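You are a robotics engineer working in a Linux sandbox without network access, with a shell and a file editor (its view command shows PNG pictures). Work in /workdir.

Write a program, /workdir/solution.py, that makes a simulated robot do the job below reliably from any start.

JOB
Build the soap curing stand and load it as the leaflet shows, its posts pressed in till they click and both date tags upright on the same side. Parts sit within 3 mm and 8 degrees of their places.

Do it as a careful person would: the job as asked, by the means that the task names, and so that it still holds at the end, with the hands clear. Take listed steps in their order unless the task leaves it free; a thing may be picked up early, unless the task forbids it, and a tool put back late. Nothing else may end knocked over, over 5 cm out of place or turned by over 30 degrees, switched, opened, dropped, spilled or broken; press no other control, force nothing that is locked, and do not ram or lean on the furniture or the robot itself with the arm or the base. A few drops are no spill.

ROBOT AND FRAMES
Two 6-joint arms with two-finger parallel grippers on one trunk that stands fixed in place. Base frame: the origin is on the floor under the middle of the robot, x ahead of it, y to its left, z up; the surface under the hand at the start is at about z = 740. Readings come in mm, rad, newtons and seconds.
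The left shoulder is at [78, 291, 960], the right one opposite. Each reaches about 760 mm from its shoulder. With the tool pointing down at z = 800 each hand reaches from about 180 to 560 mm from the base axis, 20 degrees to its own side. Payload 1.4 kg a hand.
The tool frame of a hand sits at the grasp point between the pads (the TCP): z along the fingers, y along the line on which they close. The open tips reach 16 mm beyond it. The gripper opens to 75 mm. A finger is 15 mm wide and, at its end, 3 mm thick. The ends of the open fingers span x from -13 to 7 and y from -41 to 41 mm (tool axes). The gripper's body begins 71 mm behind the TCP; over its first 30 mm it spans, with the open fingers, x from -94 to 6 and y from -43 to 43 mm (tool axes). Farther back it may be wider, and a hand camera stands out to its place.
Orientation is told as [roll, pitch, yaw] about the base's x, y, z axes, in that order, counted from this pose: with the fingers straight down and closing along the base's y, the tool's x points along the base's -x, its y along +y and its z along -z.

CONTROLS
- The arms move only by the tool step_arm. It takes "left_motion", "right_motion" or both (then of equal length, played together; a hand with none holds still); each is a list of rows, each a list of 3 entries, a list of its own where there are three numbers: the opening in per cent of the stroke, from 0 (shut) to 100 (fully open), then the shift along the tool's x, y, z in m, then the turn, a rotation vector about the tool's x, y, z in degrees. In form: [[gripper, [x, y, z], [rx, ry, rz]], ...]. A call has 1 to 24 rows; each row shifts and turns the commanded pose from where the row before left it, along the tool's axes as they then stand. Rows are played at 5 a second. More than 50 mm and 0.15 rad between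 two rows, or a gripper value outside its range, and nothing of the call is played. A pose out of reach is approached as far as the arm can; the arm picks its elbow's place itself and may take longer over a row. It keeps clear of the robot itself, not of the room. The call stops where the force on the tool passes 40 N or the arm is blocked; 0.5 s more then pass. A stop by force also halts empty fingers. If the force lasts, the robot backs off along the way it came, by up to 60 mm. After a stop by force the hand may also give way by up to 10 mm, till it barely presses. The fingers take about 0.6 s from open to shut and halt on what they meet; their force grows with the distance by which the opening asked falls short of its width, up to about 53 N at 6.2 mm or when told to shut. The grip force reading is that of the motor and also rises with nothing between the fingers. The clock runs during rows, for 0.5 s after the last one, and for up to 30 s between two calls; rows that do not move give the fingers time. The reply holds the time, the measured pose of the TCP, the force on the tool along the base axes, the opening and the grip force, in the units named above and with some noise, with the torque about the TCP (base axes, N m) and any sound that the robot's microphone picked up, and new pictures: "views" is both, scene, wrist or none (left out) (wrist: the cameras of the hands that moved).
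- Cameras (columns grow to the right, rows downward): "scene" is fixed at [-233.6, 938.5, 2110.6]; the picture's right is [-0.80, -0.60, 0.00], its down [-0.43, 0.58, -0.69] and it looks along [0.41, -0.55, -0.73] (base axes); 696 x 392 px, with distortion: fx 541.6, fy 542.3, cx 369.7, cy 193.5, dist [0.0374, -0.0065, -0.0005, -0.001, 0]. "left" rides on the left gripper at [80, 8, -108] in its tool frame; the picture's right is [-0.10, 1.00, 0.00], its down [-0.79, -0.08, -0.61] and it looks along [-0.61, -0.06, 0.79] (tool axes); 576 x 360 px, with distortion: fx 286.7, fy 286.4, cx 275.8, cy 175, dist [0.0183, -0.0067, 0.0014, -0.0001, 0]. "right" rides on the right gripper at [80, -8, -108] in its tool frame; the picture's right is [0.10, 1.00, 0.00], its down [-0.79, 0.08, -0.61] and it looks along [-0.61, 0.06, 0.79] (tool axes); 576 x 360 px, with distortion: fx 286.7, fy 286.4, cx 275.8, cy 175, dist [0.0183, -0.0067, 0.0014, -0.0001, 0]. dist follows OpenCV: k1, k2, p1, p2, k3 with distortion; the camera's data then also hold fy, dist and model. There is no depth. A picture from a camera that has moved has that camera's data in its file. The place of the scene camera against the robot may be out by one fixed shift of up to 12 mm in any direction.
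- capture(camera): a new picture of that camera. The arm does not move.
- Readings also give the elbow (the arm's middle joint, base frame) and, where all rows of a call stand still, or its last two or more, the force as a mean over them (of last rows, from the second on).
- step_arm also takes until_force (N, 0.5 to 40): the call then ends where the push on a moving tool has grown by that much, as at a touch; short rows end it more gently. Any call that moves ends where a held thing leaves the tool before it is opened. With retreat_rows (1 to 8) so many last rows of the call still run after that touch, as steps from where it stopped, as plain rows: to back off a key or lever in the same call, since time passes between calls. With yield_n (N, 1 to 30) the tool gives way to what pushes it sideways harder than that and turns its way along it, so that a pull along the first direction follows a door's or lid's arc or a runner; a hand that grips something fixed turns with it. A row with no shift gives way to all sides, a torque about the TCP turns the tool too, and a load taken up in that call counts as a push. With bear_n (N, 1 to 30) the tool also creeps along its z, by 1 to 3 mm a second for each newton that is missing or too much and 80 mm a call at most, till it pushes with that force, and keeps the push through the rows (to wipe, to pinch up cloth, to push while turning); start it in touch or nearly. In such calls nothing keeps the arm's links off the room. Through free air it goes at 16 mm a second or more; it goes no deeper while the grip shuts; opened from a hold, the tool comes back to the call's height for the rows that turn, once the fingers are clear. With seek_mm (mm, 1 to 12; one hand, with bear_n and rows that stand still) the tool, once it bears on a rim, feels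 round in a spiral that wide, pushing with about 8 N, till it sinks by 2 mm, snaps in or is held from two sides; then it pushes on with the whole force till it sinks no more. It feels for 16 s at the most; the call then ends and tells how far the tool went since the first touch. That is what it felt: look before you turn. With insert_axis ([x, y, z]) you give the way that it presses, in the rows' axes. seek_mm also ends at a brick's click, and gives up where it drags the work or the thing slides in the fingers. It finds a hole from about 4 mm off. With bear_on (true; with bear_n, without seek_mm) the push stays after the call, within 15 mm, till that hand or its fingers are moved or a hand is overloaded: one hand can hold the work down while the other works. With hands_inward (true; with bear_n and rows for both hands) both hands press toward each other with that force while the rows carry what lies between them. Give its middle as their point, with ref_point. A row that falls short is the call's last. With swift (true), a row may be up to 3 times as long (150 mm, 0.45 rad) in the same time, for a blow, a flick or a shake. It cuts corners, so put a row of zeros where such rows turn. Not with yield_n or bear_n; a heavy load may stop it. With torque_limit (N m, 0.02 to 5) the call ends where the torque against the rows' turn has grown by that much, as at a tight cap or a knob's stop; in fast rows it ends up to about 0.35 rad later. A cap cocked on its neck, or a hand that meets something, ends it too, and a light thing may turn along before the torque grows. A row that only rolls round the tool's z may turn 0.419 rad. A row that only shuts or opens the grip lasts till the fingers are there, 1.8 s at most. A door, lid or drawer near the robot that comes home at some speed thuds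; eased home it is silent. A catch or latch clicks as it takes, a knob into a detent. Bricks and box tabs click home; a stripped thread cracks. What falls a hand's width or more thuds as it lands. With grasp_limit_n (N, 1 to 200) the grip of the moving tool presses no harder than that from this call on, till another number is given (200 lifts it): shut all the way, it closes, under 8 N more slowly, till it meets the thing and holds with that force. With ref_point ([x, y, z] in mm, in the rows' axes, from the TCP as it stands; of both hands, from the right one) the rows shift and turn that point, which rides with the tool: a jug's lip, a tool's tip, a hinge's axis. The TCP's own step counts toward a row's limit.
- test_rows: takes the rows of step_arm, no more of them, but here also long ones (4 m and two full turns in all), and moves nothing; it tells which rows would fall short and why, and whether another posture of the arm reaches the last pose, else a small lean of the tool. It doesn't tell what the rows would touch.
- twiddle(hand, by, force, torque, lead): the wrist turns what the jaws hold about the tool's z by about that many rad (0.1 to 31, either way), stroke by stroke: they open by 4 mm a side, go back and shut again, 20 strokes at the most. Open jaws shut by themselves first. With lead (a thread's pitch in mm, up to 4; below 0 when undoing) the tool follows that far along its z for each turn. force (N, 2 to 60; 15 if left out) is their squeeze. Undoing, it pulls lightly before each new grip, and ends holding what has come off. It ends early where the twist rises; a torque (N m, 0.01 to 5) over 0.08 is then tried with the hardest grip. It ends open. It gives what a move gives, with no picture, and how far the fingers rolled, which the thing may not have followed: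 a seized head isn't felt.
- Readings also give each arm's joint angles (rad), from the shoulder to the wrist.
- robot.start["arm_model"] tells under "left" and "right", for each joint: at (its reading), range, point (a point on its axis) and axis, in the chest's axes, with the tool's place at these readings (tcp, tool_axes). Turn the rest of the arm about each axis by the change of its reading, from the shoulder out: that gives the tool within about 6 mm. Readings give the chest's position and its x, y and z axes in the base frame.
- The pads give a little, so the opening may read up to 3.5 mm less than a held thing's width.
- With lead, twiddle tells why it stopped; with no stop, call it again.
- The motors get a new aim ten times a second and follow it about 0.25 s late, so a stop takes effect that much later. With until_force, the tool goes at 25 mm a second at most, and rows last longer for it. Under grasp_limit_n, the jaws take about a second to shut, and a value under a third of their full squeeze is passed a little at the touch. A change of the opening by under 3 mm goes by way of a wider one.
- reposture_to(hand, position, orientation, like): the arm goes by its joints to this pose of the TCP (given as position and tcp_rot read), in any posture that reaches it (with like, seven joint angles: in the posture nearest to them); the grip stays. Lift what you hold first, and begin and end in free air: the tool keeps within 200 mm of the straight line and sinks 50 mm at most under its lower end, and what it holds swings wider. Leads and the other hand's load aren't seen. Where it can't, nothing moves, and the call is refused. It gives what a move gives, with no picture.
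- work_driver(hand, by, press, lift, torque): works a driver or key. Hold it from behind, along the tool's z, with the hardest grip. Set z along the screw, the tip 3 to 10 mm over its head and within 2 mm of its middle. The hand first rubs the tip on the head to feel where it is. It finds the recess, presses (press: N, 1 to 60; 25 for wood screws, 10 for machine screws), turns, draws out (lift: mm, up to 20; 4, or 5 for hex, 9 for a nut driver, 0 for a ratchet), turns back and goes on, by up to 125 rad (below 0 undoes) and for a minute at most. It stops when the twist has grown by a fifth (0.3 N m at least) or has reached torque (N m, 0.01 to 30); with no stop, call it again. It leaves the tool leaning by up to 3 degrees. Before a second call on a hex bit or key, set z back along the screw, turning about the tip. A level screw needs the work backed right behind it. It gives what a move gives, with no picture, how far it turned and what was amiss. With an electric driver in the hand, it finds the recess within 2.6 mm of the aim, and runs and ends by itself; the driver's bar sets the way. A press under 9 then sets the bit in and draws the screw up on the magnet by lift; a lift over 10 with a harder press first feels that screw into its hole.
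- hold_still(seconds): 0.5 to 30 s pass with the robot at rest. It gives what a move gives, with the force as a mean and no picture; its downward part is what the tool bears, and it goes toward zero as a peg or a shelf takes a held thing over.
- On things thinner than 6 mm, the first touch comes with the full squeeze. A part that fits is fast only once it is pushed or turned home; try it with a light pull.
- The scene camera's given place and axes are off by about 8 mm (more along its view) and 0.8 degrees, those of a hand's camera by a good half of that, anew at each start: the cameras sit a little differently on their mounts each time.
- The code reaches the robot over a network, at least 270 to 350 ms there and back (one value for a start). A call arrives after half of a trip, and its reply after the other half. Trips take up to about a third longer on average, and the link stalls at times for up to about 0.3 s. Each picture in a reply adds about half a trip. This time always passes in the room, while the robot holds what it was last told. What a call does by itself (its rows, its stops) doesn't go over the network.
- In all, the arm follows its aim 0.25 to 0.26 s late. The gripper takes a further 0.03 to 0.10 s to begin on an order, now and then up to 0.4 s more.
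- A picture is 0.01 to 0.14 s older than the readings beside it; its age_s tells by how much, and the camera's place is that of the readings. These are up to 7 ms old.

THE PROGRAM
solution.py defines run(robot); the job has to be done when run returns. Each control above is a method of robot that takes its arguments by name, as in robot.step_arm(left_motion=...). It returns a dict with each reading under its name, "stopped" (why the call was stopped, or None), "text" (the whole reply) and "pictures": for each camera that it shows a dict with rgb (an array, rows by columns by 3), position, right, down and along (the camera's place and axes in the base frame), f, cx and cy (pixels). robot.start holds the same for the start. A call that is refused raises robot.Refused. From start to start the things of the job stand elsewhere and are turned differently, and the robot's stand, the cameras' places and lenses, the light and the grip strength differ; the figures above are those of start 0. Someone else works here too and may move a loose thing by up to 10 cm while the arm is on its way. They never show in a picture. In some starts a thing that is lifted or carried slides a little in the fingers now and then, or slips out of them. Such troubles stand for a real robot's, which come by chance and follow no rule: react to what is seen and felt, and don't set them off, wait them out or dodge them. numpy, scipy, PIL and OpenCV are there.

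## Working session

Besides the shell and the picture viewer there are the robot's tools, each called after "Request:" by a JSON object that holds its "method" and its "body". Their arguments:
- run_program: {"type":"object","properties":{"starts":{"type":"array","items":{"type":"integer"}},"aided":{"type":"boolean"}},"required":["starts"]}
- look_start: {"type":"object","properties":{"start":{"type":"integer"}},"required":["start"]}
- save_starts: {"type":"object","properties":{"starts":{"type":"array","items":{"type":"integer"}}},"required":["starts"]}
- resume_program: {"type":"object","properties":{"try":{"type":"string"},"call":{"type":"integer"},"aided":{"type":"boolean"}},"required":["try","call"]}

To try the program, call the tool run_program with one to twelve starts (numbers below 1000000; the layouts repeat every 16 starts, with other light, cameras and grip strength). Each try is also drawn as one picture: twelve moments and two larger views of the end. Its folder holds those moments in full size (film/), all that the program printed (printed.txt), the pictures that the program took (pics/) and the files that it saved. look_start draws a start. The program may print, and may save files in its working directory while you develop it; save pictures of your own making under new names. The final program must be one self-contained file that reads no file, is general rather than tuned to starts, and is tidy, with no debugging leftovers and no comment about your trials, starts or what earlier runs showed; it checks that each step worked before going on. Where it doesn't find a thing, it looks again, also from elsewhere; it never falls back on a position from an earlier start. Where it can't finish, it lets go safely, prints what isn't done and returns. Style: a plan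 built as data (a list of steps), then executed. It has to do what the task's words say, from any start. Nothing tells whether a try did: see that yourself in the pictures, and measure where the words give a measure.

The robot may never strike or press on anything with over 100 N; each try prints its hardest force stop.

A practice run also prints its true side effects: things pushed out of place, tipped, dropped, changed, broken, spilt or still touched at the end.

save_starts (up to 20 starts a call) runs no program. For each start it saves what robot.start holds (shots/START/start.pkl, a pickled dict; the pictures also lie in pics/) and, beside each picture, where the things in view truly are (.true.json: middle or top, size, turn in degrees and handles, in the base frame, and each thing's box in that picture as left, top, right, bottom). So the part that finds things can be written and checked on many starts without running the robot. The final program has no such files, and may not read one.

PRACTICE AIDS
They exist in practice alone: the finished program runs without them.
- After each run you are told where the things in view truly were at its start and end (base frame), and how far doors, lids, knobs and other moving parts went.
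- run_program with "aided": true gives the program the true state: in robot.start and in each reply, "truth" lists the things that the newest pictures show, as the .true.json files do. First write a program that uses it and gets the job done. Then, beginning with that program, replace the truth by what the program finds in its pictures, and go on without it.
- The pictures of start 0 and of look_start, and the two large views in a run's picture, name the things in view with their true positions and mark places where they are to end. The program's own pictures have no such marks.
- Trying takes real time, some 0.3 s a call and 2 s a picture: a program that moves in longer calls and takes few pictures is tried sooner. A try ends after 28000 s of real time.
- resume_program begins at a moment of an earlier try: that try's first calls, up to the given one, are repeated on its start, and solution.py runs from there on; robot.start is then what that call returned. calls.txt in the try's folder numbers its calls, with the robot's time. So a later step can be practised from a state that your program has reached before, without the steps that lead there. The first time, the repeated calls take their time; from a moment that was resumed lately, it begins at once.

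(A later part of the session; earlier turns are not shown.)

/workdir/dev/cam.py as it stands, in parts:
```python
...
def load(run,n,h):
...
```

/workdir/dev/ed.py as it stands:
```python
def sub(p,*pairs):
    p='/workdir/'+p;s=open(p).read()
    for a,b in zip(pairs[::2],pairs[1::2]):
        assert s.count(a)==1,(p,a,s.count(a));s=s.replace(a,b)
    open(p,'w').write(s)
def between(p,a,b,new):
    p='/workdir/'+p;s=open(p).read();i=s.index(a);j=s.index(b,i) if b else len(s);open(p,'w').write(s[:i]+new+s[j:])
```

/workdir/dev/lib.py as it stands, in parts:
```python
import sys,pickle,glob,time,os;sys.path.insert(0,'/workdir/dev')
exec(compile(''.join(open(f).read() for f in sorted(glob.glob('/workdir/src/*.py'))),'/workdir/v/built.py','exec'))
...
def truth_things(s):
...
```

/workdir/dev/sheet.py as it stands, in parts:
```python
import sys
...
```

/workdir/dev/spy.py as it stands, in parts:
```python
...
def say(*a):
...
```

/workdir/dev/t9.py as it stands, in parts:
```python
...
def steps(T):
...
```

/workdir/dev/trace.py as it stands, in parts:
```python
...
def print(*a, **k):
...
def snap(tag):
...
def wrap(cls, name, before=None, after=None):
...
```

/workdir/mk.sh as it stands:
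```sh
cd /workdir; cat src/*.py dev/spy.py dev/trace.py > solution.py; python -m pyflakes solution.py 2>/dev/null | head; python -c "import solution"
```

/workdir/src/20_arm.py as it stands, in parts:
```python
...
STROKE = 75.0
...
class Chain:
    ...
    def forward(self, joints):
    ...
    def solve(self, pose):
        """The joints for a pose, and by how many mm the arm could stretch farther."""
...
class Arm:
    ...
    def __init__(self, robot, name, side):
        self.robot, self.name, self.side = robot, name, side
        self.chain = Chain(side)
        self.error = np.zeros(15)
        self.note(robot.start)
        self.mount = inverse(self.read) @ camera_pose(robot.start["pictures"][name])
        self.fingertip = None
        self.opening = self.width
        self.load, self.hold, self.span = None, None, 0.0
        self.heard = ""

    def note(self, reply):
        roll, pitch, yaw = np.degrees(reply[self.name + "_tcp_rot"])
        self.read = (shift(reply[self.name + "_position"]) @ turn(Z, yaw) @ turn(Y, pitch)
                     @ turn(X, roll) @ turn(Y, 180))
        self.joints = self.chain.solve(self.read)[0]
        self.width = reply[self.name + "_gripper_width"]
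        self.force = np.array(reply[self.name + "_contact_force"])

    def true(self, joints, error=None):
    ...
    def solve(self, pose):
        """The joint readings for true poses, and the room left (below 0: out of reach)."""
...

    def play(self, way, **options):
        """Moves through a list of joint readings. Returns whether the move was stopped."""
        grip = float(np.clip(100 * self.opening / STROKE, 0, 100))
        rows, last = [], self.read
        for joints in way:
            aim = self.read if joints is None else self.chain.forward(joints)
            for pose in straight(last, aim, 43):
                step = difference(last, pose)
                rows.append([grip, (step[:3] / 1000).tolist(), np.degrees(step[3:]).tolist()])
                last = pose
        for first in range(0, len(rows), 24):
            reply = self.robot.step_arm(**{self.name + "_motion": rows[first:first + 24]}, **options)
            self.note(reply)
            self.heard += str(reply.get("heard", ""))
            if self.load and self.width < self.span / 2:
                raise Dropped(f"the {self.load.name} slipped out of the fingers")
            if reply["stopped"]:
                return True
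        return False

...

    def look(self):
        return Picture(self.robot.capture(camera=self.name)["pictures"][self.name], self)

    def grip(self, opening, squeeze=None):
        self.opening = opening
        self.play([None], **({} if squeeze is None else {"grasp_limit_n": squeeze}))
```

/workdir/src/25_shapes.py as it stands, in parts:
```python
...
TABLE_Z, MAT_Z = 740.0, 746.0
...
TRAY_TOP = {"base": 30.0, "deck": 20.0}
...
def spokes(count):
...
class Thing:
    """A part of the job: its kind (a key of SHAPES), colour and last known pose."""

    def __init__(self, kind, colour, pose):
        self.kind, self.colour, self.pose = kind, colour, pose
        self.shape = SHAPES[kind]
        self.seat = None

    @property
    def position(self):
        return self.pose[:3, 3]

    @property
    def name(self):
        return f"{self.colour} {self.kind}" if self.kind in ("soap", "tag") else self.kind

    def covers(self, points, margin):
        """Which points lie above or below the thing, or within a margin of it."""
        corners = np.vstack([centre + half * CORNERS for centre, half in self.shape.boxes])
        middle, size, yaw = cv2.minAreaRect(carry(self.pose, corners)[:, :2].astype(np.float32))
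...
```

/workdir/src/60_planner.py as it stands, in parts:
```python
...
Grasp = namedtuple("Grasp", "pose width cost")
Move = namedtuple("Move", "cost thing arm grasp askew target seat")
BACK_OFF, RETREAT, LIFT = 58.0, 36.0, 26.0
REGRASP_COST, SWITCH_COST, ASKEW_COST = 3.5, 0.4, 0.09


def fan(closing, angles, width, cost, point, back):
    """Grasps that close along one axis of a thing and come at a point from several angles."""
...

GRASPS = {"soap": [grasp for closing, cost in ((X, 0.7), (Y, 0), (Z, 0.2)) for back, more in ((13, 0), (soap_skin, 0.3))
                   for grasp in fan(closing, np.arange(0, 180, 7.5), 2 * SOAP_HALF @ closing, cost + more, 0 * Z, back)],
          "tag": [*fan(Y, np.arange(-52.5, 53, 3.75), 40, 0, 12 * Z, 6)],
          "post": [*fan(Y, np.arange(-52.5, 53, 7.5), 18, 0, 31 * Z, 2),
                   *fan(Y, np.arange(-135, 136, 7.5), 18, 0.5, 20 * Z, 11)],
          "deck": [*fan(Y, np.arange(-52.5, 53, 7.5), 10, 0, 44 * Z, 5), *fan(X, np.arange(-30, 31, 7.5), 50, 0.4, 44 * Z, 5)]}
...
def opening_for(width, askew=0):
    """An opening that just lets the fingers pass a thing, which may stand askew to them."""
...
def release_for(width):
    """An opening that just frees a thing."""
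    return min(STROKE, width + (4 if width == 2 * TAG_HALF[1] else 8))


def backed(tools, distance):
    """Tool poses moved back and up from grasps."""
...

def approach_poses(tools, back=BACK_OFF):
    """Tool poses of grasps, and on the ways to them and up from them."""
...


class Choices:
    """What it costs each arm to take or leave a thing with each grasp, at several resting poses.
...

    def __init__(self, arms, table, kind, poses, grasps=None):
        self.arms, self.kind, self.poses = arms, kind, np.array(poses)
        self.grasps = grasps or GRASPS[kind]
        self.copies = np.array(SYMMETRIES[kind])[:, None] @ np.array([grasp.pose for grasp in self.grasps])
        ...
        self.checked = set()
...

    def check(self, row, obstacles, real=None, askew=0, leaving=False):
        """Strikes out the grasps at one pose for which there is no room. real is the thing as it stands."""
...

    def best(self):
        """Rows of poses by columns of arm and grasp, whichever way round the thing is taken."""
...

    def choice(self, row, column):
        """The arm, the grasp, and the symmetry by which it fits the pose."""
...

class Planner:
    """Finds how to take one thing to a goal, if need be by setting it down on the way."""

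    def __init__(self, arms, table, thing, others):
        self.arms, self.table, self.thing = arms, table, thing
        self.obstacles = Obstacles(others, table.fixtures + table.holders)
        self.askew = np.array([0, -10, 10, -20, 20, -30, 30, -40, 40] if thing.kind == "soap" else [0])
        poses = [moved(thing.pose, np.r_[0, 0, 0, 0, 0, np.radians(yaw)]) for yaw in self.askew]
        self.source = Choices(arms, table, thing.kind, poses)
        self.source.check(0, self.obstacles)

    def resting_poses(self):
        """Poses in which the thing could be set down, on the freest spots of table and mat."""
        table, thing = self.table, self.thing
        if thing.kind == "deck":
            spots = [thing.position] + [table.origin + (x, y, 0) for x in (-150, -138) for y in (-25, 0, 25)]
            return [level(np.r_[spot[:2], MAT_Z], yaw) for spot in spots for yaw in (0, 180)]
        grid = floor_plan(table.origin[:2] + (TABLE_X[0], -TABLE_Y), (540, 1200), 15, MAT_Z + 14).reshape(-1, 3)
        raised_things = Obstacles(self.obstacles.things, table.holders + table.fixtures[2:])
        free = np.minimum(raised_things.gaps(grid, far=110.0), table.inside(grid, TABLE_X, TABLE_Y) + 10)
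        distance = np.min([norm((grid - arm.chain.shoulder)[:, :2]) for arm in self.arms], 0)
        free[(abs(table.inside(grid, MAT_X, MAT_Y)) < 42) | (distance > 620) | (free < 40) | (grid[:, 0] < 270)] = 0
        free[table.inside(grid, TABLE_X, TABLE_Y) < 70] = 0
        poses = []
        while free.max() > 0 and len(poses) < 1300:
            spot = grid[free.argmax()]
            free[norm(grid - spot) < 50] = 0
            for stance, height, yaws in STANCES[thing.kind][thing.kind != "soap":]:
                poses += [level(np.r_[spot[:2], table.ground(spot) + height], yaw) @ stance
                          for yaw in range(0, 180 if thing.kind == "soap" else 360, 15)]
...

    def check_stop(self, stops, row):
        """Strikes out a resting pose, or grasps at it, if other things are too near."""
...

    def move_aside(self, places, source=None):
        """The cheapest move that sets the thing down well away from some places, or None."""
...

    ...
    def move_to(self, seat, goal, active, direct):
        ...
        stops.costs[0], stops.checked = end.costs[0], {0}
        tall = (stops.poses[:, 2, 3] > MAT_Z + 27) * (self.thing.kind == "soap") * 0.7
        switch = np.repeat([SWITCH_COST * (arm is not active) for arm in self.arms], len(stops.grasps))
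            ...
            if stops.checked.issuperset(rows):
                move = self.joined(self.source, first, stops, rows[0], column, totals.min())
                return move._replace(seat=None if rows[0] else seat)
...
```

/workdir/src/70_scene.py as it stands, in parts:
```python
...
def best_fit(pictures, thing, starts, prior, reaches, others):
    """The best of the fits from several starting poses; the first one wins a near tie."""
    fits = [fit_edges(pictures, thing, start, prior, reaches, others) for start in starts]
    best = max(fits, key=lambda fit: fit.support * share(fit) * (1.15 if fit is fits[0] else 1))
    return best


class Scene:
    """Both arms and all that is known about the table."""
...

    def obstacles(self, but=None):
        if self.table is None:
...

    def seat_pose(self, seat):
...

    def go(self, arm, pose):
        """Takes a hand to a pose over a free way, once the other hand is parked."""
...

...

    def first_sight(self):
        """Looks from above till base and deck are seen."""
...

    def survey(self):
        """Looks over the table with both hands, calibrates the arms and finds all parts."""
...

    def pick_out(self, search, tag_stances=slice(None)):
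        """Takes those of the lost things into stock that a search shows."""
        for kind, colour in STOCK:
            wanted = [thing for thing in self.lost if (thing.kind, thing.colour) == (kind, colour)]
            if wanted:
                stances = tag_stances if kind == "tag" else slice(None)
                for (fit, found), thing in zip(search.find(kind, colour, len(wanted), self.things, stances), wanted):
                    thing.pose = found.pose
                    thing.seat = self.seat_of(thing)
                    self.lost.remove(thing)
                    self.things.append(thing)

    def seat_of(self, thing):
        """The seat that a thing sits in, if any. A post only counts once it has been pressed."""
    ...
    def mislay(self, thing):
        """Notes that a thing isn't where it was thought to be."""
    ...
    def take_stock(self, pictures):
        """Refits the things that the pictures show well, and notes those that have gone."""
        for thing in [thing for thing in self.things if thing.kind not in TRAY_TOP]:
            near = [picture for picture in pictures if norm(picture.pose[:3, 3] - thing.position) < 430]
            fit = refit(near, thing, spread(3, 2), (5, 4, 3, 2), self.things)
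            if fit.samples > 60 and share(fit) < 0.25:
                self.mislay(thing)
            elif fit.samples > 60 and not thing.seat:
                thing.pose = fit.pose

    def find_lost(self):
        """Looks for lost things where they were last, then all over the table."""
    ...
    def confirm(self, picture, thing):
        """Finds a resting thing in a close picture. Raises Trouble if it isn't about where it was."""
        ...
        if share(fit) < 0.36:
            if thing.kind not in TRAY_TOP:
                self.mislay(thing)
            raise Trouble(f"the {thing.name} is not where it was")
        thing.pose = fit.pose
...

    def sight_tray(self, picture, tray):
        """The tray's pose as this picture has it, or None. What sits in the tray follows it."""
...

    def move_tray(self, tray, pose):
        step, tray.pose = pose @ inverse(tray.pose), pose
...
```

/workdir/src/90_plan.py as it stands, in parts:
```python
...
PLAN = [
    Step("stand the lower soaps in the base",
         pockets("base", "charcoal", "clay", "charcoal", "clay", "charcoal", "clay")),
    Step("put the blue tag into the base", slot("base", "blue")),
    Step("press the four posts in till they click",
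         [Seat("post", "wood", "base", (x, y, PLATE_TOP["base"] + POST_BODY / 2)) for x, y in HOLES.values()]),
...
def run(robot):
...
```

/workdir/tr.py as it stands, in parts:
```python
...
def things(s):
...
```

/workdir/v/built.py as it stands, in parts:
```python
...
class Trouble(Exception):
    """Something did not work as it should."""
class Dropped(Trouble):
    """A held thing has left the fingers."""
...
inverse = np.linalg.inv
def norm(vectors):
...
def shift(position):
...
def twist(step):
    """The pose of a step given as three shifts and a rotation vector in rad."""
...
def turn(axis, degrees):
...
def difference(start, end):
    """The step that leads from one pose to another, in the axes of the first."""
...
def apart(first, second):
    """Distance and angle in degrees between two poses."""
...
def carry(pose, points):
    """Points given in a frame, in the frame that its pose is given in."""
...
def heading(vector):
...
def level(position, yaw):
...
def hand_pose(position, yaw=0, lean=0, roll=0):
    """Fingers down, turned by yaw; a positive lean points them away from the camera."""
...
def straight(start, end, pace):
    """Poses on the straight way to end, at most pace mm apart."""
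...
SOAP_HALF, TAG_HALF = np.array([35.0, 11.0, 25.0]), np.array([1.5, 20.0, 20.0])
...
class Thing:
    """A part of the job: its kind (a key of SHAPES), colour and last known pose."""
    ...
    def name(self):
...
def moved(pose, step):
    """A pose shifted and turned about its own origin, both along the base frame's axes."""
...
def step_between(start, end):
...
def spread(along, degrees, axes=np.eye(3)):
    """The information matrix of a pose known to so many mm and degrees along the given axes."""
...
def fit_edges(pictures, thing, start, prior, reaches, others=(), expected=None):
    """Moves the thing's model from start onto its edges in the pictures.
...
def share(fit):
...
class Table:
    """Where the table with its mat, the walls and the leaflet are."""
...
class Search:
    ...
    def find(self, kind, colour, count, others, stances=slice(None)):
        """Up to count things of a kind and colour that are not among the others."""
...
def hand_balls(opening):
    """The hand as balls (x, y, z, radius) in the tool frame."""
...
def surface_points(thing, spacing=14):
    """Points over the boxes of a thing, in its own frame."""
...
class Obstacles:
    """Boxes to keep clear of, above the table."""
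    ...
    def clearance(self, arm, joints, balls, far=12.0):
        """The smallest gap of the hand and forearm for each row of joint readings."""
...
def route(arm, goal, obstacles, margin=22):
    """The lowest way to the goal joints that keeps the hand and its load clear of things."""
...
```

```bash
cd /workdir && cat > /tmp/e1.py <<'E'
import sys;sys.path.insert(0,'/workdir/dev')
from ed import *
between('src/20_arm.py','    def play(self','    def look(self)','''    def send(self, steps, **options):
        """Plays steps of the tool. Returns whether the robot stopped them."""
        grip = float(np.clip(100 * self.opening / STROKE, 0, 100))
        rows = [[grip, (step[:3] / 1000).tolist(), np.degrees(step[3:]).tolist()] for step in steps]
        for first in range(0, len(rows), 24):
            reply = self.robot.step_arm(**{self.name + "_motion": rows[first:first + 24]}, **options)
            self.note(reply)
            self.heard += str(reply.get("heard") or "")
            if self.load and self.width < self.span / 2:
                raise Dropped(f"the {self.load.name} slipped out of the fingers")
            if reply["stopped"]:
                self.aimed = self.joints
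                return True
        return False

    def play(self, way, onward=False, **options):
        """Moves through a list of joint readings. Returns whether the move was stopped.

        A move starts where the arm has got to, which takes out its droop. An onward move
        starts from the last aim instead, so that pushes on something do not pile up.
        """
        poses = [self.chain.forward(self.aimed) if onward else self.read]
        for joints in way:
            poses += straight(poses[-1], self.chain.forward(joints), 43)
        self.aimed = way[-1]
        return self.send([difference(*pair) for pair in zip(poses, poses[1:])], **options)

    def slide(self, pose, pace=20, onward=False, **options):
        """Moves to a pose in a straight line, by pace mm a row."""
        joints, room = self.solve(np.array(straight(self.aim if onward else self.pose, pose, pace)))
        if room[-1] < -9:
            raise Trouble("a place is out of reach")
        return self.play(joints, onward, **options)

    def settle(self, pose, point, tolerance):
        """Moves to a pose till a point of the tool frame is in its place, seen from above.

        Returns False if something keeps the tool from getting down there.
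        """
        for _ in range(4):
            self.slide(pose, pace=5)
            astray = carry(self.pose, point) - carry(pose, point)
            if astray[2] > 4 or norm(astray[:2]) < tolerance:
                break
            pose = shift(max(astray[2] - 1, 0) * Z) @ pose
        return astray[2] <= 4

''')
sub('src/20_arm.py','''        self.play([None], **({} if squeeze is None else {"grasp_limit_n": squeeze}))''','''        self.send([np.zeros(6)], **({} if squeeze is None else {"grasp_limit_n": squeeze}))''',
'''        self.opening = self.width
''','''        self.opening, self.aimed = self.width, self.joints
''',
'''        self.force = np.array(reply[self.name + "_contact_force"])
''','',
'''    @property
    def eye(self):''','''    @property
    def aim(self):
        """The pose that the last move was meant to reach."""
        return self.true(self.aimed)

    @property
    def eye(self):''')
sub('src/25_shapes.py','''        self.seat = None
''','''        self.seat, self.failures = None, []
''')

# planner
sub('src/60_planner.py','''GRASPS = {"soap"''','''def post_grasps(height):
    """Grasps of a post at a height above its middle. Those that keep its foot in view cost less."""
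    for grasp in fan(Y, np.arange(-52.5, 53, 7.5), 18, 0, height * Z, 2):
        x, _, z = carry(inverse(grasp.pose), -FOOT["post"] * Z)
        yield grasp._replace(cost=max(0, 18 - np.degrees(np.arctan2(80 - x, 108 + z))) / 8)


GRASPS = {"soap"''',
'''[*fan(Y, np.arange(-52.5, 53, 7.5), 18, 0, 31 * Z, 2),
                   *fan(Y, np.arange(-135, 136, 7.5), 18, 0.5, 20 * Z, 11)],''','''[*post_grasps(28), *post_grasps(12), *fan(Y, np.arange(-135, 136, 7.5), 18, 1.2, 20 * Z, 11)],''',
'''REGRASP_COST, SWITCH_COST, ASKEW_COST = 3.5, 0.4, 0.09
''','''REGRASP_COST, SWITCH_COST, ASKEW_COST = 3.5, 0.4, 0.09
# How far below its origin the foot of a thing is.
FOOT = {"soap": 25, "tag": 20, "post": 53, "deck": 0}
''',
'''    def best(self):''','''    def shun(self, failures):
        """Makes grasps dearer that are like those which have failed, given as arms and tool poses."""
        for arm, tool in failures:
            rows = np.nonzero(norm(self.poses[:, :3, 3] - tool[:3, 3]) < 60)[0]
            likeness = np.einsum("pij,sgjk,ik->psg", self.poses[rows, :3, :3], self.copies[..., :3, :3], tool[:3, :3])
            if arm in self.arms:
                self.costs[rows, self.arms.index(arm)] += 0.8 * np.exp(12 * (likeness - 3))

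    def best(self):''')
between('src/60_planner.py','class Planner:','        grid = floor_plan','''class Planner:
    """Finds how to take one thing to a goal, if need be by setting it down on the way."""

    def __init__(self, arms, table, thing, others):
        self.table, self.thing = table, thing
        self.obstacles = Obstacles(others, table.fixtures + table.holders)
        self.holder = next((arm for arm in arms if arm.load is thing), None)
        self.askew = np.array([0, -10, 10, -20, 20, -30, 30, -40, 40] if thing.kind == "soap" and not self.holder else [0])
        if self.holder:
            self.arms, self.grasps = [self.holder], [Grasp(inverse(self.holder.hold), self.holder.span, 0)]
            self.source = self.choices([thing.pose])
            self.source.costs[:], self.source.costs[0, 0, 0, 0], self.source.checked = np.inf, 0, {0}
        else:
            self.arms, self.grasps = arms, GRASPS[thing.kind]
            self.source = self.choices([swung(thing.pose, yaw) for yaw in self.askew])
            self.source.check(0, self.obstacles)

    def choices(self, poses):
        choices = Choices(self.arms, self.table, self.thing.kind, poses, self.grasps)
        choices.shun(self.thing.failures)
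        return choices

    def resting_poses(self, any_stance=False):
        """Poses in which the thing could be set down, on the freest spots of table and mat."""
        table, thing = self.table, self.thing
        if thing.kind == "deck":
            spots = [thing.position] + [table.origin + (x, y, 0) for x in (-150, -138) for y in (-25, 0, 25)]
            return [level(np.r_[spot[:2], MAT_Z], yaw) for spot in spots for yaw in (0, 180)]
''')
sub('src/60_planner.py','''STANCES[thing.kind][thing.kind != "soap":]:''','''STANCES[thing.kind][thing.kind != "soap" and not any_stance:]:''',
'poses, grasps=None):','poses, grasps):','grasps or GRASPS[kind]','grasps',
'''def approach_poses(''','''def swung(pose, yaw):
    """A pose turned about the vertical through its origin."""
    return moved(pose, np.r_[0, 0, 0, 0, 0, np.radians(yaw)])


def approach_poses(''')
between('src/60_planner.py','    def move_aside','        tall = (stops','''    def move_aside(self, places=(), any_stance=False):
        """The cheapest move that sets the thing down well away from some places, or None."""
        poses = [pose for pose in self.resting_poses(any_stance)
                 if all(norm(pose[:3, 3] - place) > 190 for place in places)]
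        if not poses:
            return None
        stops = self.choices(poses)
        extra = norm(stops.poses[:, :3, 3] - self.thing.position) / 400 + (abs(stops.poses[:, 2, 2]) < 0.5)
        while True:
            totals = stops.best() + self.source.best()[0] + extra[:, None]
            row, column = np.unravel_index(totals.argmin(), totals.shape)
            if not np.isfinite(totals.min()):
                return None
            if row in stops.checked:
                return self.joined(0, stops, row, column, totals.min())
            self.check_stop(stops, row)

    def joined(self, first, stops, row, column, cost):
        arm, grasp, taken = self.source.choice(first, column)
        target = stops.poses[row] @ stops.choice(row, column)[2] @ inverse(taken)
        return Move(cost, self.thing, arm, grasp._replace(pose=taken @ grasp.pose), self.askew[first], target, None)

    def is_taken(self, goal):
        """Whether a loose thing lies where this one is to go."""
        loose = [other for other in self.obstacles.things if not other.seat and other.kind != "base"]
        return bool(loose) and Obstacles(loose).gaps(carry(goal, surface_points(self.thing))).min() < 1

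    def move_to(self, seat, goal, active, direct):
        """The first move of the cheapest way to a seat whose pose is the goal, or None."""
        if self.is_taken(goal):
            return None
        stops = self.choices([goal] + ([] if direct else self.resting_poses()))
        stops.check(0, self.obstacles, leaving=True)
''')
sub('src/60_planner.py','self.joined(self.source, first,','self.joined(first,')

# scene
between('src/70_scene.py','    def go(self','    def first_sight','''    def travel(self, arm, joints):
        """Takes a hand to joint readings over a free way, once the other hand is parked."""
        if arm is not self.active:
            self.park(self.active)
            self.active = arm
        if arm.play(route(arm, joints, self.obstacles(arm.load))):
            raise Trouble("the arm was stopped on its way")

    def go(self, arm, pose):
        joints, room = arm.solve(pose)
        if room < -9:
            raise Trouble("a place is out of reach")
        self.travel(arm, joints)

    def park(self, arm):
        self.travel(arm, arm.chain.solve(hand_pose((250, arm.side * 470, 1010), arm.side * 35, 12))[0])

''')
between('src/70_scene.py','    def sight_tray','    def move_tray','''    def sight_tray(self, picture, tray, start):
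        """The tray's pose as this picture has it, or None if it shows too little of it."""
        others, prior, reaches = self.others(tray), spread((3, 3, 2.5), 0.6), (8, 6, 4, 3, 2, 2)
        fit = fit_edges([picture], tray, start, prior, reaches, others)
        if share(fit) < 0.5 and fit.samples > 60:
            starts = [shift((x, y, 0)) @ start for x in (0, -10, 10) for y in (0, -10, 10)]
            fit = best_fit([picture], tray, starts, spread((6, 6, 2.5), (0.6, 0.6, 3)), (12, 10) + reaches, others)
            if share(fit) < 0.4:
                self.mislay(tray)
                raise Trouble(f"the {tray.name} is not where it was")
        if share(fit) < 0.4 or fit.samples < 25:
            return None
        seen = level(np.r_[fit.pose[:2, 3], tray.position[2]], heading(fit.pose[:3, 0]))
        distance, angle = apart(tray.pose, seen)
        if fit.support > 60 and (distance > 4.5 or angle > 1.3):
            self.move_tray(self.trays[tray.seat.tray] if tray.seat else tray, seen @ inverse(tray.pose))
        return fit.pose

''')
between('src/70_scene.py','    def move_tray',None,'''    def move_tray(self, tray, step):
        """Notes that a tray has moved, with all that sits in it."""
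        tray.pose = step @ tray.pose
        for thing in self.things + self.lost:
            if thing.seat and thing.seat.tray == tray.kind:
                self.move_tray(thing, step)
''')
sub('src/70_scene.py','''    best = max(fits, key=lambda fit: fit.support * share(fit) * (1.15 if fit is fits[0] else 1))
    return best
''','''    return max(fits, key=lambda fit: fit.support * share(fit) * (1.15 if fit is fits[0] else 1))
''',
'''        for thing in [thing for thing in self.things if thing.kind not in TRAY_TOP]:
''','''        for thing in [thing for thing in self.things if thing.kind not in TRAY_TOP and not self.holder(thing)]:
''',
'''    def obstacles(self, but=None):''','''    def holder(self, thing):
        return next((arm for arm in self.arms if arm.load is thing), None)

    def obstacles(self, but=None):''',
'''            if thing.kind not in TRAY_TOP:
                self.mislay(thing)
            raise Trouble(f"the {thing.name} is not where it was")''','''            self.mislay(thing)
            raise Trouble(f"the {thing.name} is not where it was")''',
'''    def pick_out(self, search, tag_stances=slice(None)):
        """Takes those of the lost things into stock that a search shows."""
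''','''    def pick_out(self, search, tag_stances=slice(None)):
        """Takes those of the lost things into stock that a search shows."""
        for tray in [thing for thing in self.lost if thing.kind in TRAY_TOP]:
            others = [thing for thing in self.things if not thing.seat]
            for fit, found in search.find(tray.kind, tray.colour, 1, others):
                pose = min((found.pose @ turn(Z, yaw) for yaw in (0, 180)), key=lambda pose: apart(pose, tray.pose)[1])
                self.move_tray(tray, pose @ inverse(tray.pose))
                tray.seat = self.seat_of(tray)
                self.lost.remove(tray)
                self.things.append(tray)
''')
E
python /tmp/e1.py
cat > src/80_job.py <<'E'


# ------------------------------------------------------------------------- moving things

SQUEEZE = {"soap": 25, "tag": 25, "post": 50, "deck": 50}
# How exactly a thing has to meet its seat, and how deep the seats are.
PLAY = {"soap": 0.8, "tag": 0.6, "post": 0.6, "deck": 1.2}
SEAT_DEPTH = 12.0


class Handling:
    """One move: takes a thing and leaves it in its seat, or on the table."""

    def __init__(self, scene, move):
        self.scene, self.move, self.arm, self.thing = scene, move, move.arm, move.thing
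        self.target, self.anchor = move.target, move.arm.hold
        if move.seat:
            self.tray = scene.trays[move.seat.tray]
            self.in_tray = inverse(self.tray.pose) @ move.target

    def carry_out(self):
        """The deck hides the base once it is held, so the base is sighted before."""
        if self.thing.kind == "deck" and self.move.seat and not self.arm.load:
            self.scene.go(self.arm, shift(LIFT * Z) @ self.target @ self.move.grasp.pose)
            self.aim(self.arm.look())
        if self.arm.load or self.take():
            self.scene.go(self.arm, self.tool_at(LIFT))
            if self.move.seat:
                self.insert()
            else:
                self.lower()
            self.leave()

    def grasp_pose(self):
        return swung(self.thing.pose, self.move.askew) @ self.move.grasp.pose

    def widest_opening(self):
        """The fingers open wider than they must where there is room."""
        least, obstacles = opening_for(self.move.grasp.width, self.move.askew), self.scene.obstacles(self.thing)
        joints = self.arm.solve(approach_poses(self.grasp_pose())[:3])[0]
        gaps = [obstacles.clearance(self.arm, joints, hand_balls(min(STROKE, least + more))).min() for more in (0, 6, 12)]
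        return min(STROKE, least + 6 * sum(gap > min(7, gaps[0] - 0.1) for gap in gaps[1:]))

    def approach(self, pose):
        """Moves gently to a pose. The joints' friction may stop the move, but not twice at one spot."""
        arm = self.arm
        for _ in range(4):
            before = arm.pose
            stopped = arm.slide(pose, pace=5, until_force=18)
            if apart(arm.pose, pose)[0] < 4:
                return
            if not stopped:
                arm.slide(arm.pose, onward=True)
            if apart(before, arm.pose)[0] < 3:
                break
        arm.slide(backed(arm.pose, RETREAT), pace=8)
        raise Trouble(f"the fingers met something at the {self.thing.name}")

    def take(self):
        """Grips the thing and lifts it. Returns False if it stands otherwise than the move was planned for."""
        arm, thing, grasp, planned = self.arm, self.thing, self.move.grasp, self.thing.pose
        arm.opening = self.widest_opening()
        self.scene.go(arm, backed(self.grasp_pose(), BACK_OFF))
        self.scene.confirm(arm.look(), thing)
        distance, angle = apart(planned, thing.pose)
        if distance > 9 or angle > 8:
            return False
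        if arm.opening - grasp.width < 9:
            self.approach(backed(self.grasp_pose(), 34))
            self.scene.confirm(arm.look(), thing)
            arm.settle(backed(self.grasp_pose(), 30), 16 * Z, 0.7)
        self.approach(self.grasp_pose())
        astray = difference(self.grasp_pose(), arm.pose) * (1, 0, 1, 0, 1, 0)
        arm.grip(0, SQUEEZE[thing.kind])
        if not grasp.width - 4.5 < arm.width < grasp.width + 3:
            arm.grip(opening_for(grasp.width, self.move.askew))
            arm.slide(backed(arm.pose, BACK_OFF), pace=10)
            self.scene.mislay(thing)
            raise Trouble(f"the {thing.name} was not gripped well")
        self.anchor = inverse(grasp.pose @ twist(astray))
        arm.load, arm.hold, arm.span, thing.seat = thing, self.anchor, arm.width, None
        arm.slide(shift(LIFT * Z) @ arm.pose, pace=7)
        return True

    def sight_load(self, picture):
        """Finds how the thing sits in the fingers, in which it may have slid down or swung."""
        arm, thing, tool = self.arm, self.thing, picture.tool
        prior, reaches = spread((2, 0.5, 2), (1, 2, 1), tool[:3, :3]), (8, 6, 4, 3, 2, 2)
        near = [other for other in self.scene.others(thing) if other.kind in TRAY_TOP or other.seat]
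        for drops, swings, sides in (((0, 6, 12, 18, -6), (0, 9, -9, 18, -18), (0,)),
                                     ((0, 9, 18, 27), range(-48, 49, 12), (-8, 0, 8))):
            starts = [shift(-drop * Z) @ tool @ shift(side * X) @ turn(Y, swing) @ self.anchor
                      for drop, swing, side in itertools.product(drops, swings, sides)]
            fit = best_fit([picture], thing, starts, prior, reaches, near)
            if share(fit) > 0.5:
                break
        if share(fit) > 0.36:
            if max(apart(tool @ self.anchor, fit.pose)) > 3:
                fit = fit_edges([picture], thing, fit.pose, prior, reaches[2:], near)
                self.anchor = inverse(tool) @ fit.pose
            arm.hold = inverse(tool) @ fit.pose
        thing.pose = tool @ arm.hold
        return fit

    def aim(self, picture):
        """Finds the seat as this picture has it, if it shows enough of the tray."""
        seen = self.scene.sight_tray(picture, self.tray, self.target @ inverse(self.in_tray))
        if seen is not None:
            self.target = seen @ self.in_tray
        return seen is not None

    def sight(self):
        picture = self.arm.look()
        self.sight_load(picture)
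        if self.move.seat and self.thing.kind != "deck":
            self.aim(picture)

    def tool_at(self, height, offset=(0, 0)):
        """The tool's pose when the thing is so high above its target."""
        return shift(np.r_[offset, height]) @ self.target @ inverse(self.arm.hold)

    def height(self):
        return (self.arm.pose @ self.arm.hold)[2, 3] - self.target[2, 3]

    def sink(self, height):
        """Moves straight down or up to a height. Returns how far the thing stays above it."""
        arm = self.arm
        aimed = (arm.aim @ arm.hold)[2, 3] - self.target[2, 3]
        arm.slide(shift((height - aimed) * Z) @ arm.aim, pace=3.5, onward=True)
        return self.height() - height

    def line_up(self):
        """Brings the thing upright above its target, however it has come to sit in the fingers."""
        for _ in range(3):
            self.sight()
            distance, angle = apart(self.tool_at(self.height()), self.arm.pose)
            if distance < 6 and angle < 4:
                return
            joints, room = self.arm.solve(np.array([self.tool_at(height) for height in (0, LIFT)]))
            gap = self.scene.obstacles(self.thing).clearance(self.arm, joints, hand_balls(self.arm.width)).min()
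            if room.min() < -6 or gap < -3:
                raise Trouble(f"the {self.thing.name} has moved too far in the fingers")
            if self.height() < SEAT_DEPTH + 4:
                self.sink(LIFT)
            self.arm.slide(self.tool_at(LIFT - 4), pace=6)

    def insert(self):
        """Lowers the thing into its seat. Where it meets the rim, it looks again and tries beside."""
        arm, thing = self.arm, self.thing
        self.line_up()
        for attempt in range(18):
            offset = spokes(8)[attempt * 3 % 8, :2] * max(0, attempt - 1) ** 0.5 * PLAY[thing.kind]
            foot = carry(arm.hold, -FOOT[thing.kind] * self.target[2, :3])
            arm.settle(self.tool_at(SEAT_DEPTH + 3.5, offset), foot, PLAY[thing.kind])
            if self.push_home():
                return
            self.sink(SEAT_DEPTH + 4)
            if max(apart(self.tool_at(self.height()), arm.pose)) > 6:
                self.line_up()
        self.sink(LIFT)
        raise Trouble(f"the {thing.name} does not go into its place")

    def push_home(self):
        """Lowers the thing by steps. Where it stays behind, a look tells the rim from the seat.

        A post has to click, or to stand the hardest push at its full depth.
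        """
        arm, post = self.arm, self.thing.kind == "post"
        arm.heard = ""
        for height in (7, 2, -3, -9, -15) if post else (7, 2, -3, -7):
            self.sink(height)
            if self.height() > max(height, 0) + 2.8:
                self.sight()
                if self.height() > SEAT_DEPTH - 3.5:
                    return False
            if height < 0 and self.height() < 3.5 and (not post or "snap" in arm.heard):
                break
        if not post:
            self.sight()
        return self.height() < 4 and apart(self.target, arm.pose @ arm.hold)[1] < 6

    def lower(self):
        """Lowers the thing till the table bears it."""
        self.line_up()
        for height in (3, -3, -7, -11):
            if self.sink(height) > 2.5 and height < 0:
                break

    def leave(self):
        """Lets go, backs off and checks that the thing stands as it should."""
        arm, thing, seat = self.arm, self.thing, self.move.seat
        if (arm.pose - arm.aim)[2, 3] > 4.5:
            self.sink(self.height() - 2)
        thing.pose, arm.load = self.target if seat else arm.pose @ arm.hold, None
        arm.grip(release_for(self.move.grasp.width))
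        arm.slide(backed(arm.pose, RETREAT), pace=8)
        picture = arm.look()
        thing.seat = seat
        if seat and thing.kind != "deck":
            self.aim(picture)
        self.scene.confirm(picture, thing)
        if seat:
            distance, angle = apart(self.target, thing.pose)
            if distance > 5.5 or angle > 9:
                thing.seat = None
                raise Trouble(f"the {thing.name} does not sit in its place")
            thing.pose = self.tray.pose @ self.in_tray


class Job:
    """Works through the steps of a plan."""

    def __init__(self, robot, plan):
        self.scene = Scene(robot, [seat for step in plan for seat in step.seats])
        self.troubles = (Trouble, robot.Refused)

    def open_seats(self, *steps):
        """The empty seats of the first of these steps that has any."""
        for step in steps:
            seats = [seat for seat in step.seats if all(thing.seat != seat for thing in self.scene.things)]
            if seats:
                return seats
        return []

    def planner(self, thing, without=()):
        scene = self.scene
        return Planner(scene.arms, scene.table, thing, [other for other in scene.others(thing) if other not in without])

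    def next_move(self, seats):
        """Shares the loose things out among the seats and chooses the move to make first."""
        scene, pairs, direct = self.scene, [], {}
        for arm in scene.arms:
            if arm.load:
                return self.onward_move(arm, seats)
        for kind, colour in sorted({seat[:2] for seat in seats}):
            own = [seat for seat in seats if seat[:2] == (kind, colour)]
            loose = [thing for thing in scene.things if (thing.kind, thing.colour, thing.seat) == (kind, colour, None)]
            for thing in loose:
                planner = self.planner(thing)
                for seat in own:
                    move = planner.move_to(seat, scene.seat_pose(seat), scene.active, True)
                    far = 8 + norm(thing.position - scene.seat_pose(seat)[:3, 3]) / 300
                    direct[thing, seat] = (move.cost if move else far), move
            pairs += min((list(zip(things, own)) for things in itertools.permutations(loose, len(own))),
                         key=lambda share_out: sum(direct[pair][0] for pair in share_out))
        # Far posts go in first, since near ones would be in the way.
        pairs.sort(key=lambda pair: direct[pair][0] - (pair[1].kind == "post") * scene.seat_pose(pair[1])[0, 3] / 25)
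        for thing, seat in pairs:
            cost, move = direct[thing, seat]
            if cost > REGRASP_COST:
                move = self.planner(thing).move_to(seat, scene.seat_pose(seat), scene.active, False)
            if move:
                return move
        for thing, seat in pairs:
            move = self.clearing_move(thing, seat)
            if move:
                return move
        raise Trouble(f"the {pairs[0][0].name} can't be taken")

    def onward_move(self, arm, seats):
        """A move for a thing that is still held: to a seat, or else to the table for a new grip."""
        scene, thing = self.scene, arm.load
        thing.pose = arm.pose @ arm.hold
        planner = self.planner(thing)
        moves = [planner.move_to(seat, scene.seat_pose(seat), arm, True)
                 for seat in seats if seat[:2] == (thing.kind, thing.colour)]
        move = min(filter(None, moves), key=lambda move: move.cost, default=None)
        if move is None or thing.kind in ("soap", "deck") and len(thing.failures) % 2 == 0:
            move = planner.move_aside() or move or planner.move_aside(any_stance=True)
        if move is None:
            raise Trouble(f"there is no place for the {thing.name}")
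        return move

    def clearing_move(self, thing, seat):
        """A move that takes away a loose soap which leaves the thing or the hand no room."""
        scene = self.scene
        loose = [other for other in scene.others(thing) if other.kind == "soap" and not other.seat]
        move = self.planner(thing, loose).move_to(seat, scene.seat_pose(seat), scene.active, False)
        if move:
            tools = approach_poses(np.array([swung(thing.pose, move.askew), move.target]) @ move.grasp.pose)
            joints = move.arm.solve(tools.reshape(-1, 4, 4))[0]
            balls = hand_balls(opening_for(move.grasp.width, move.askew))
            for other in loose:
                gap = min(Obstacles([other]).clearance(move.arm, joints, balls).min(),
                          Obstacles([other]).gaps(carry(move.target, surface_points(thing))).min())
                aside = self.planner(other).move_aside([thing.position, move.target[:3, 3]]) if gap < 3 else None
                if aside:
                    return aside
        return None

    def make(self, move):
        """Makes a move, and notes how the hand stood if it fails."""
        arm, thing = move.arm, move.thing
        try:
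            Handling(self.scene, move).carry_out()
        except Dropped:
            thing.pose, arm.load = arm.pose @ arm.hold, None
            self.scene.mislay(thing)
            raise
        except self.troubles:
            thing.failures.append((arm, arm.pose))
            raise

    def work_off(self, steps):
        """Fills the seats of the last step, and any of the steps before that have come empty."""
        for _ in range(6 * len(steps[-1].seats) + 8):
            try:
                self.scene.find_lost()
                if not self.open_seats(*steps):
                    return
                self.make(self.next_move(self.open_seats(*steps)))
            except self.troubles as trouble:
                print(f"Trying again: {trouble}")
        raise Trouble("too many tries have failed")

    def finish(self):
        """Sets down what a hand may still hold, and takes the hands out of the way."""
        for _ in range(4):
            try:
                for arm in self.scene.arms:
                    if arm.load:
                        self.make(self.onward_move(arm, []))
                self.scene.park(self.scene.active)
                return
            except self.troubles as trouble:
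                print(f"Trying again: {trouble}")
E
python - <<'E'
import sys;sys.path.insert(0,'/workdir/dev')
from ed import *
between('src/90_plan.py','def run(robot):',None,'''def run(robot):
    job = Job(robot, PLAN)
    try:
        job.scene.survey()
        for count in range(len(PLAN)):
            job.work_off(PLAN[:count + 1])
    except job.troubles as trouble:
        print(f"Stopped: {trouble}")
        print("Not done:", "; ".join(step.title for step in PLAN if job.open_seats(step)))
    job.finish()
''')
between('dev/trace.py','wrap(Scene, "sight_tray"','wrap(Scene, "mislay"','''wrap(Scene, "sight_tray", lambda s, p, t, st: (snap("tray"), t.pose)[1], lambda s, k, r, p, t, st: say("  tray", None if r is None else step_between(k, r) * D, "MOVED" if t.pose is not k else ""))
wrap(Handling, "sight_load", lambda s, p: (snap("load"), p.tool @ s.arm.hold)[1], lambda s, k, r, p: say("  load", step_between(k, r.pose) * D, "share %.2f n%d" % (share(r), r.samples), "rel", step_between(s.target, s.thing.pose) * D))
wrap(Handling, "sink", None, lambda s, k, r, h: say("  sunk to %.0f" % h, step_between(s.target, s.arm.pose @ s.arm.hold) * D))
wrap(Handling, "push_home", None, lambda s, k, r: say("  HOME" if r else "  PECK", s.thing.name, "%.1f" % s.height(), s.arm.heard))
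''')
E
sh mk.sh
```

```text
(no output)
```

```bash
cd /workdir && python - <<'E'
import sys;sys.path.insert(0,'/workdir/dev')
from ed import *
sub('src/60_planner.py','(4 if width == 2 * TAG_HALF[1] else 8)','(4 if abs(width - 2 * TAG_HALF[1]) < 2 else 8)')
sub('src/70_scene.py','''        for thing in [thing for thing in self.things if thing.kind not in TRAY_TOP and not self.holder(thing)]:
''','''        for thing in [thing for thing in self.things if thing.kind not in TRAY_TOP and not self.holder(thing)]:
            if thing.seat and any(tray in self.lost for tray in self.trays.values()):
                continue
''')
E
cat > dev/t9.py <<'E'
from lib import *
cv2.setNumThreads(1)
def layout(s):
    st=pickle.load(open('/workdir/shots/%d/start.pkl'%s,'rb'));TT,b=truth_things(s)
    class R: start=st;Refused=KeyError
    J=Job(R,PLAN);sc=J.scene
    from tr import things
    tr={t['name']:t for t in things(s)}
    T=[Thing(k,c,level(np.r_[tr[n]['centre'][:2],746],tr[n]['yaw']+90)) for k,c,n in (('base','brown','curing stand base'),('deck','wood','upper deck'))]
    if os.path.exists('/workdir/v/things%d.pkl'%s):
        class U(pickle.Unpickler):
            def find_class(s,m,n): return Table if n=='Table' else super().find_class(m,n)
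        tab0,L=U(open('/workdir/v/things%d.pkl'%s,'rb')).load();ly=tab0.leaflet[0][1,3]-tab0.origin[1]
        for t in TT:
            if t.kind=='soap':
                M=min((M for k,c,M in L if c==t.colour),key=lambda M:norm(M[:3,3]-t.position)).copy();M[:3,3]=t.position;t.pose=M
    else: ly=0
    seq=[0*X,0*X,ly*Y]
    import lib;old=lib.best_shift;lib.best_shift=lambda *a:seq.pop(0)
    tab=Table([],Thing('base','',shift(b)));lib.best_shift=old
    tab.holders=[(shift((b[0]-188,b[1]+307,753)),np.array([20,112,7.]))]+[(shift(np.r_[t.position[:2],754]),np.array([13,19,8.])) for t in TT if t.kind=='tag']
    sc.table,sc.things,sc.trays=tab,T+TT,{t.kind:t for t in T}
    return J
def lean_of(M): return int(np.degrees(np.arctan2(-M[2,0],-M[2,2])))
if __name__=='__main__':
  for s in map(int,sys.argv[1:]):
    J=layout(s);sc=J.scene;t0=time.process_time();n=0;out=[]
    while J.open_seats(*PLAN) and n<60:
        seats=J.open_seats(*PLAN);n+=1
        try: m=J.next_move(seats)
        except Trouble as e:
            t=[t for t in sc.things if not t.seat and (t.kind,t.colour)==seats[0][:2]][0];out.append('\n   STUCK %s %s\n'%(t.name,t.position));t.seat=seats[0];t.pose=sc.seat_pose(t.seat);continue
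        t=m.thing;sc.active=m.arm
        if not m.seat or m.cost>2.9 or m.askew or t.kind in os.environ.get('SHOW',''): out.append('[%s %s%s w%d l%d>%d a%d %s c%.1f%s]'%(t.name[:6],m.arm.name[0],t.position[:2].astype(int),m.grasp.width,lean_of(t.pose@m.grasp.pose),lean_of(m.target@m.grasp.pose),m.askew,'' if m.seat else 'STAGE',m.cost,' z%d'%m.grasp.pose[2,3] if t.kind=='post' else ''))
        t.pose,t.seat=m.target,m.seat
    print(s,'moves',n,'cpu %.0f'%(time.process_time()-t0),' '.join(out),flush=True)
E
sh mk.sh; (SHOW=post timeout 550 python dev/t9.py 0 1 2 3 4 5 6 7 > /tmp/a.txt 2>&1 &) ; SHOW=post timeout 550 python dev/t9.py 8 9 10 11 12 13 14 15 > /tmp/b.txt 2>&1; sleep 5; cat /tmp/a.txt /tmp/b.txt
```

```text
0 moves 19 cpu 34 [clay s l[368 386] w22 l22>22 a-10  c1.6] [charco r[ 725 -335] w22 l52>52 a-10  c3.4] [post r[348 157] w18 l22>22 a0  c0.1 z13] [post l[348 261] w18 l22>22 a0  c0.6 z13] [post l[348 313] w18 l14>14 a0  c0.1 z13] [post r[348 209] w18 l29>29 a0  c1.2 z13]
1 moves 19 cpu 25 [clay s r[ 621 -434] w22 l45>45 a20  c3.0] [charco r[ 737 -332] w22 l52>52 a-40  c5.7] [post l[398 311] w18 l29>29 a0  c1.2 z13] [post r[398 207] w18 l37>37 a0  c1.8 z13] [post l[398 363] w18 l14>14 a0  c0.5 z13] [post r[398 259] w18 l45>45 a0  c2.6 z13] [honey  r[ 613 -253] w22 l37>37 a-40  c4.7]
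2 moves 22 cpu 37 [charco r[ 683 -514] w70 l45>45 a0  c3.7] [clay s l[641  50] w70 l44>-45 a0 STAGE c7.7] [clay s r[ 628 -638] w70 l43>-45 a0 STAGE c6.5] [post r[348   7] w18 l14>14 a0  c0.1 z13] [post r[348 163] w18 l22>22 a0  c0.5 z13] [post r[348  59] w18 l14>14 a0  c0.1 z13] [post r[348 111] w18 l14>14 a0  c0.1 z13] [rose s l[623 177] w70 l39>-44 a0 STAGE c6.1]
3 moves 19 cpu 31 [blue t r[ 348 -422] w40 l26>26 a0  c3.1] [post r[348 209] w18 l29>29 a0  c0.9 z13] [post l[348 313] w18 l29>29 a0  c1.2 z13] [post l[348 261] w18 l14>14 a0  c0.1 z13] [post r[348 157] w18 l22>22 a0  c0.5 z13] [rose s l[575 434] w22 l37>37 a10  c2.8] [orange r[ 348 -332] w40 l33>33 a0  c3.2]
4 moves 20 cpu 25 [charco l[718 162] w22 l52>52 a40  c5.0] [post r[398 159] w18 l29>29 a0  c0.8 z13] [post l[398 211] w18 l37>37 a0  c1.9 z13] [post l[398 263] w18 l22>22 a0  c0.3 z13] [post r[398 107] w18 l22>22 a0  c0.5 z13] [honey  r[ 635 -477] w22 l52>52 a-10  c2.7] [rose s l[588 332] w70 l22>22 a0 STAGE c5.9]
5 moves 20 cpu 37 [post r[348 107] w18 l14>14 a0  c0.1 z13] [post l[348 211] w18 l29>29 a0  c1.2 z13] [post l[348 263] w18 l14>14 a0  c0.1 z13] [post r[348 159] w18 l22>22 a0  c0.5 z13] [rose s l[630 329] w70 l43>-45 a0  c3.6] [rose s l[493 233] w22 l15>15 a0 STAGE c3.8]
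6 moves 19 cpu 46 [clay s r[445 171] w22 l30>30 a10  c2.0] [post r[298  57] w18 l14>14 a0  c0.1 z13] [post r[298 161] w18 l22>22 a0  c0.1 z13] [post r[298 109] w18 l14>14 a0  c0.1 z13] [post l[298 213] w18 l14>14 a0  c0.5 z13] [rose s r[585  99] w70 l44>-45 a0  c5.0]
7 moves 20 cpu 46 [post r[298 107] w18 l14>14 a0  c0.1 z13] [post l[298 211] w18 l22>22 a0  c0.5 z13] [post l[298 263] w18 l14>14 a0  c0.1 z13] [post r[298 159] w18 l14>14 a0  c0.5 z13] [rose s l[565 146] w22 l22>22 a0 STAGE c4.0]
8 moves 22 cpu 27 [clay s l[613 188] w22 l31>30 a0 STAGE c4.8] [charco r[ 484 -586] w50 l14>15 a0 STAGE c10.8] [charco r[ 464 -632] w70 l-37>52 a0 STAGE c6.3] [post r[398 159] w18 l29>29 a0  c0.8 z13] [post l[398 211] w18 l37>37 a0  c1.9 z13] [post l[398 263] w18 l22>22 a0  c0.3 z13] [post r[398 107] w18 l22>22 a0  c0.5 z13] [rose s r[485 242] w22 l52>52 a10  c2.5] [rose s l[703 198] w22 l52>52 a40  c5.8]
9 moves 24 cpu 28 [clay s r[592 152] w22 l52>52 a20  c4.1] [charco r[ 400 -538] w50 l14>14 a0 STAGE c11.4] [charco r[ 479 -417] w70 l52>-37 a0 STAGE c6.9] [honey  r[ 497 -511] w22 l14>22 a0 STAGE c0.7] [clay s r[ 687 -484] w70 l44>-45 a0 STAGE c7.2] [post r[398 209] w18 l37>37 a0  c1.6 z13] [post l[398 261] w18 l29>29 a0  c1.7 z13] [post l[398 313] w18 l22>22 a0  c0.1 z13] [post r[398 157] w18 l22>22 a0  c1.1 z13] [deck r[436 -94] w50 l0>0 a0 STAGE c5.2] [rose s l[603 241] w22 l45>45 a-20  c3.2]
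10 moves 20 cpu 25 [clay s l[475 343] w22 l30>30 a-10  c2.4] [post l[398 311] w18 l29>29 a0  c1.2 z13] [post r[398 207] w18 l37>37 a0  c1.8 z13] [post l[398 363] w18 l14>14 a0  c0.5 z13] [post r[398 259] w18 l45>45 a0  c2.6 z13] [honey  r[ 661 -427] w22 l52>52 a30  c4.3] [rose s l[625 214] w70 l45>45 a0 STAGE c6.6]
11 moves 19 cpu 41 [post r[298 207] w18 l22>22 a0  c0.4 z13] [post l[298 311] w18 l14>14 a0  c0.5 z13] [post l[298 259] w18 l14>14 a0  c0.1 z13] [post l[298 363] w18 l37>37 a0  c1.6 z13]
12 moves 21 cpu 29 [clay s l[422 333] w22 l53>52 a0  c2.9] [charco l[498 308] w22 l14>15 a0 STAGE c4.3] [clay s r[ 665 -439] w22 l44>45 a40  c5.3] [post r[398 109] w18 l22>22 a0  c0.4 z13] [post r[398 213] w18 l45>45 a0  c2.0 z13] [post r[398  57] w18 l14>14 a0  c0.1 z13] [post r[398 161] w18 l29>29 a0  c0.8 z13] [rose s l[568 332] w22 l51>52 a30  c4.6] [rose s l[544  85] w22 l29>29 a0 STAGE c4.5] 
   STUCK honey soap [ 624. -639.  751.]

13 moves 20 cpu 46 [charco l[545 389] w50 l14>15 a0 STAGE c7.5] [charco l[484 258] w70 l-37>52 a0  c3.0] [post r[298 157] w18 l14>14 a0  c0.1 z13] [post l[298 261] w18 l14>14 a0  c0.5 z13] [post l[298 313] w18 l14>14 a0  c0.1 z13] [post r[298 209] w18 l22>22 a0  c0.8 z13] [honey  r[ 671 -340] w22 l50>52 a-30  c4.8]
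14 moves 19 cpu 42 [post r[298 207] w18 l22>22 a0  c0.4 z13] [post l[298 311] w18 l14>14 a0  c0.5 z13] [post l[298 259] w18 l14>14 a0  c0.1 z13] [post l[298 363] w18 l37>37 a0  c1.6 z13] [honey  r[ 367 -491] w70 l43>-45 a0  c3.4] [honey  r[ 665 -306] w22 l53>52 a20  c3.7]
15 moves 19 cpu 39 [clay s l[591 204] w22 l52>52 a10  c3.4] 
   STUCK charcoal soap [ 702. -618.  765.]
 [post r[348   7] w18 l14>14 a0  c0.1 z13] [post r[348 163] w18 l22>22 a0  c0.5 z13] [post r[348  59] w18 l14>14 a0  c0.1 z13] [post r[348 111] w18 l14>14 a0  c0.1 z13] [rose s r[640  67] w22 l52>52 a20  c3.8] [rose s l[466 242] w70 l-29>60 a0  c4.5]
```

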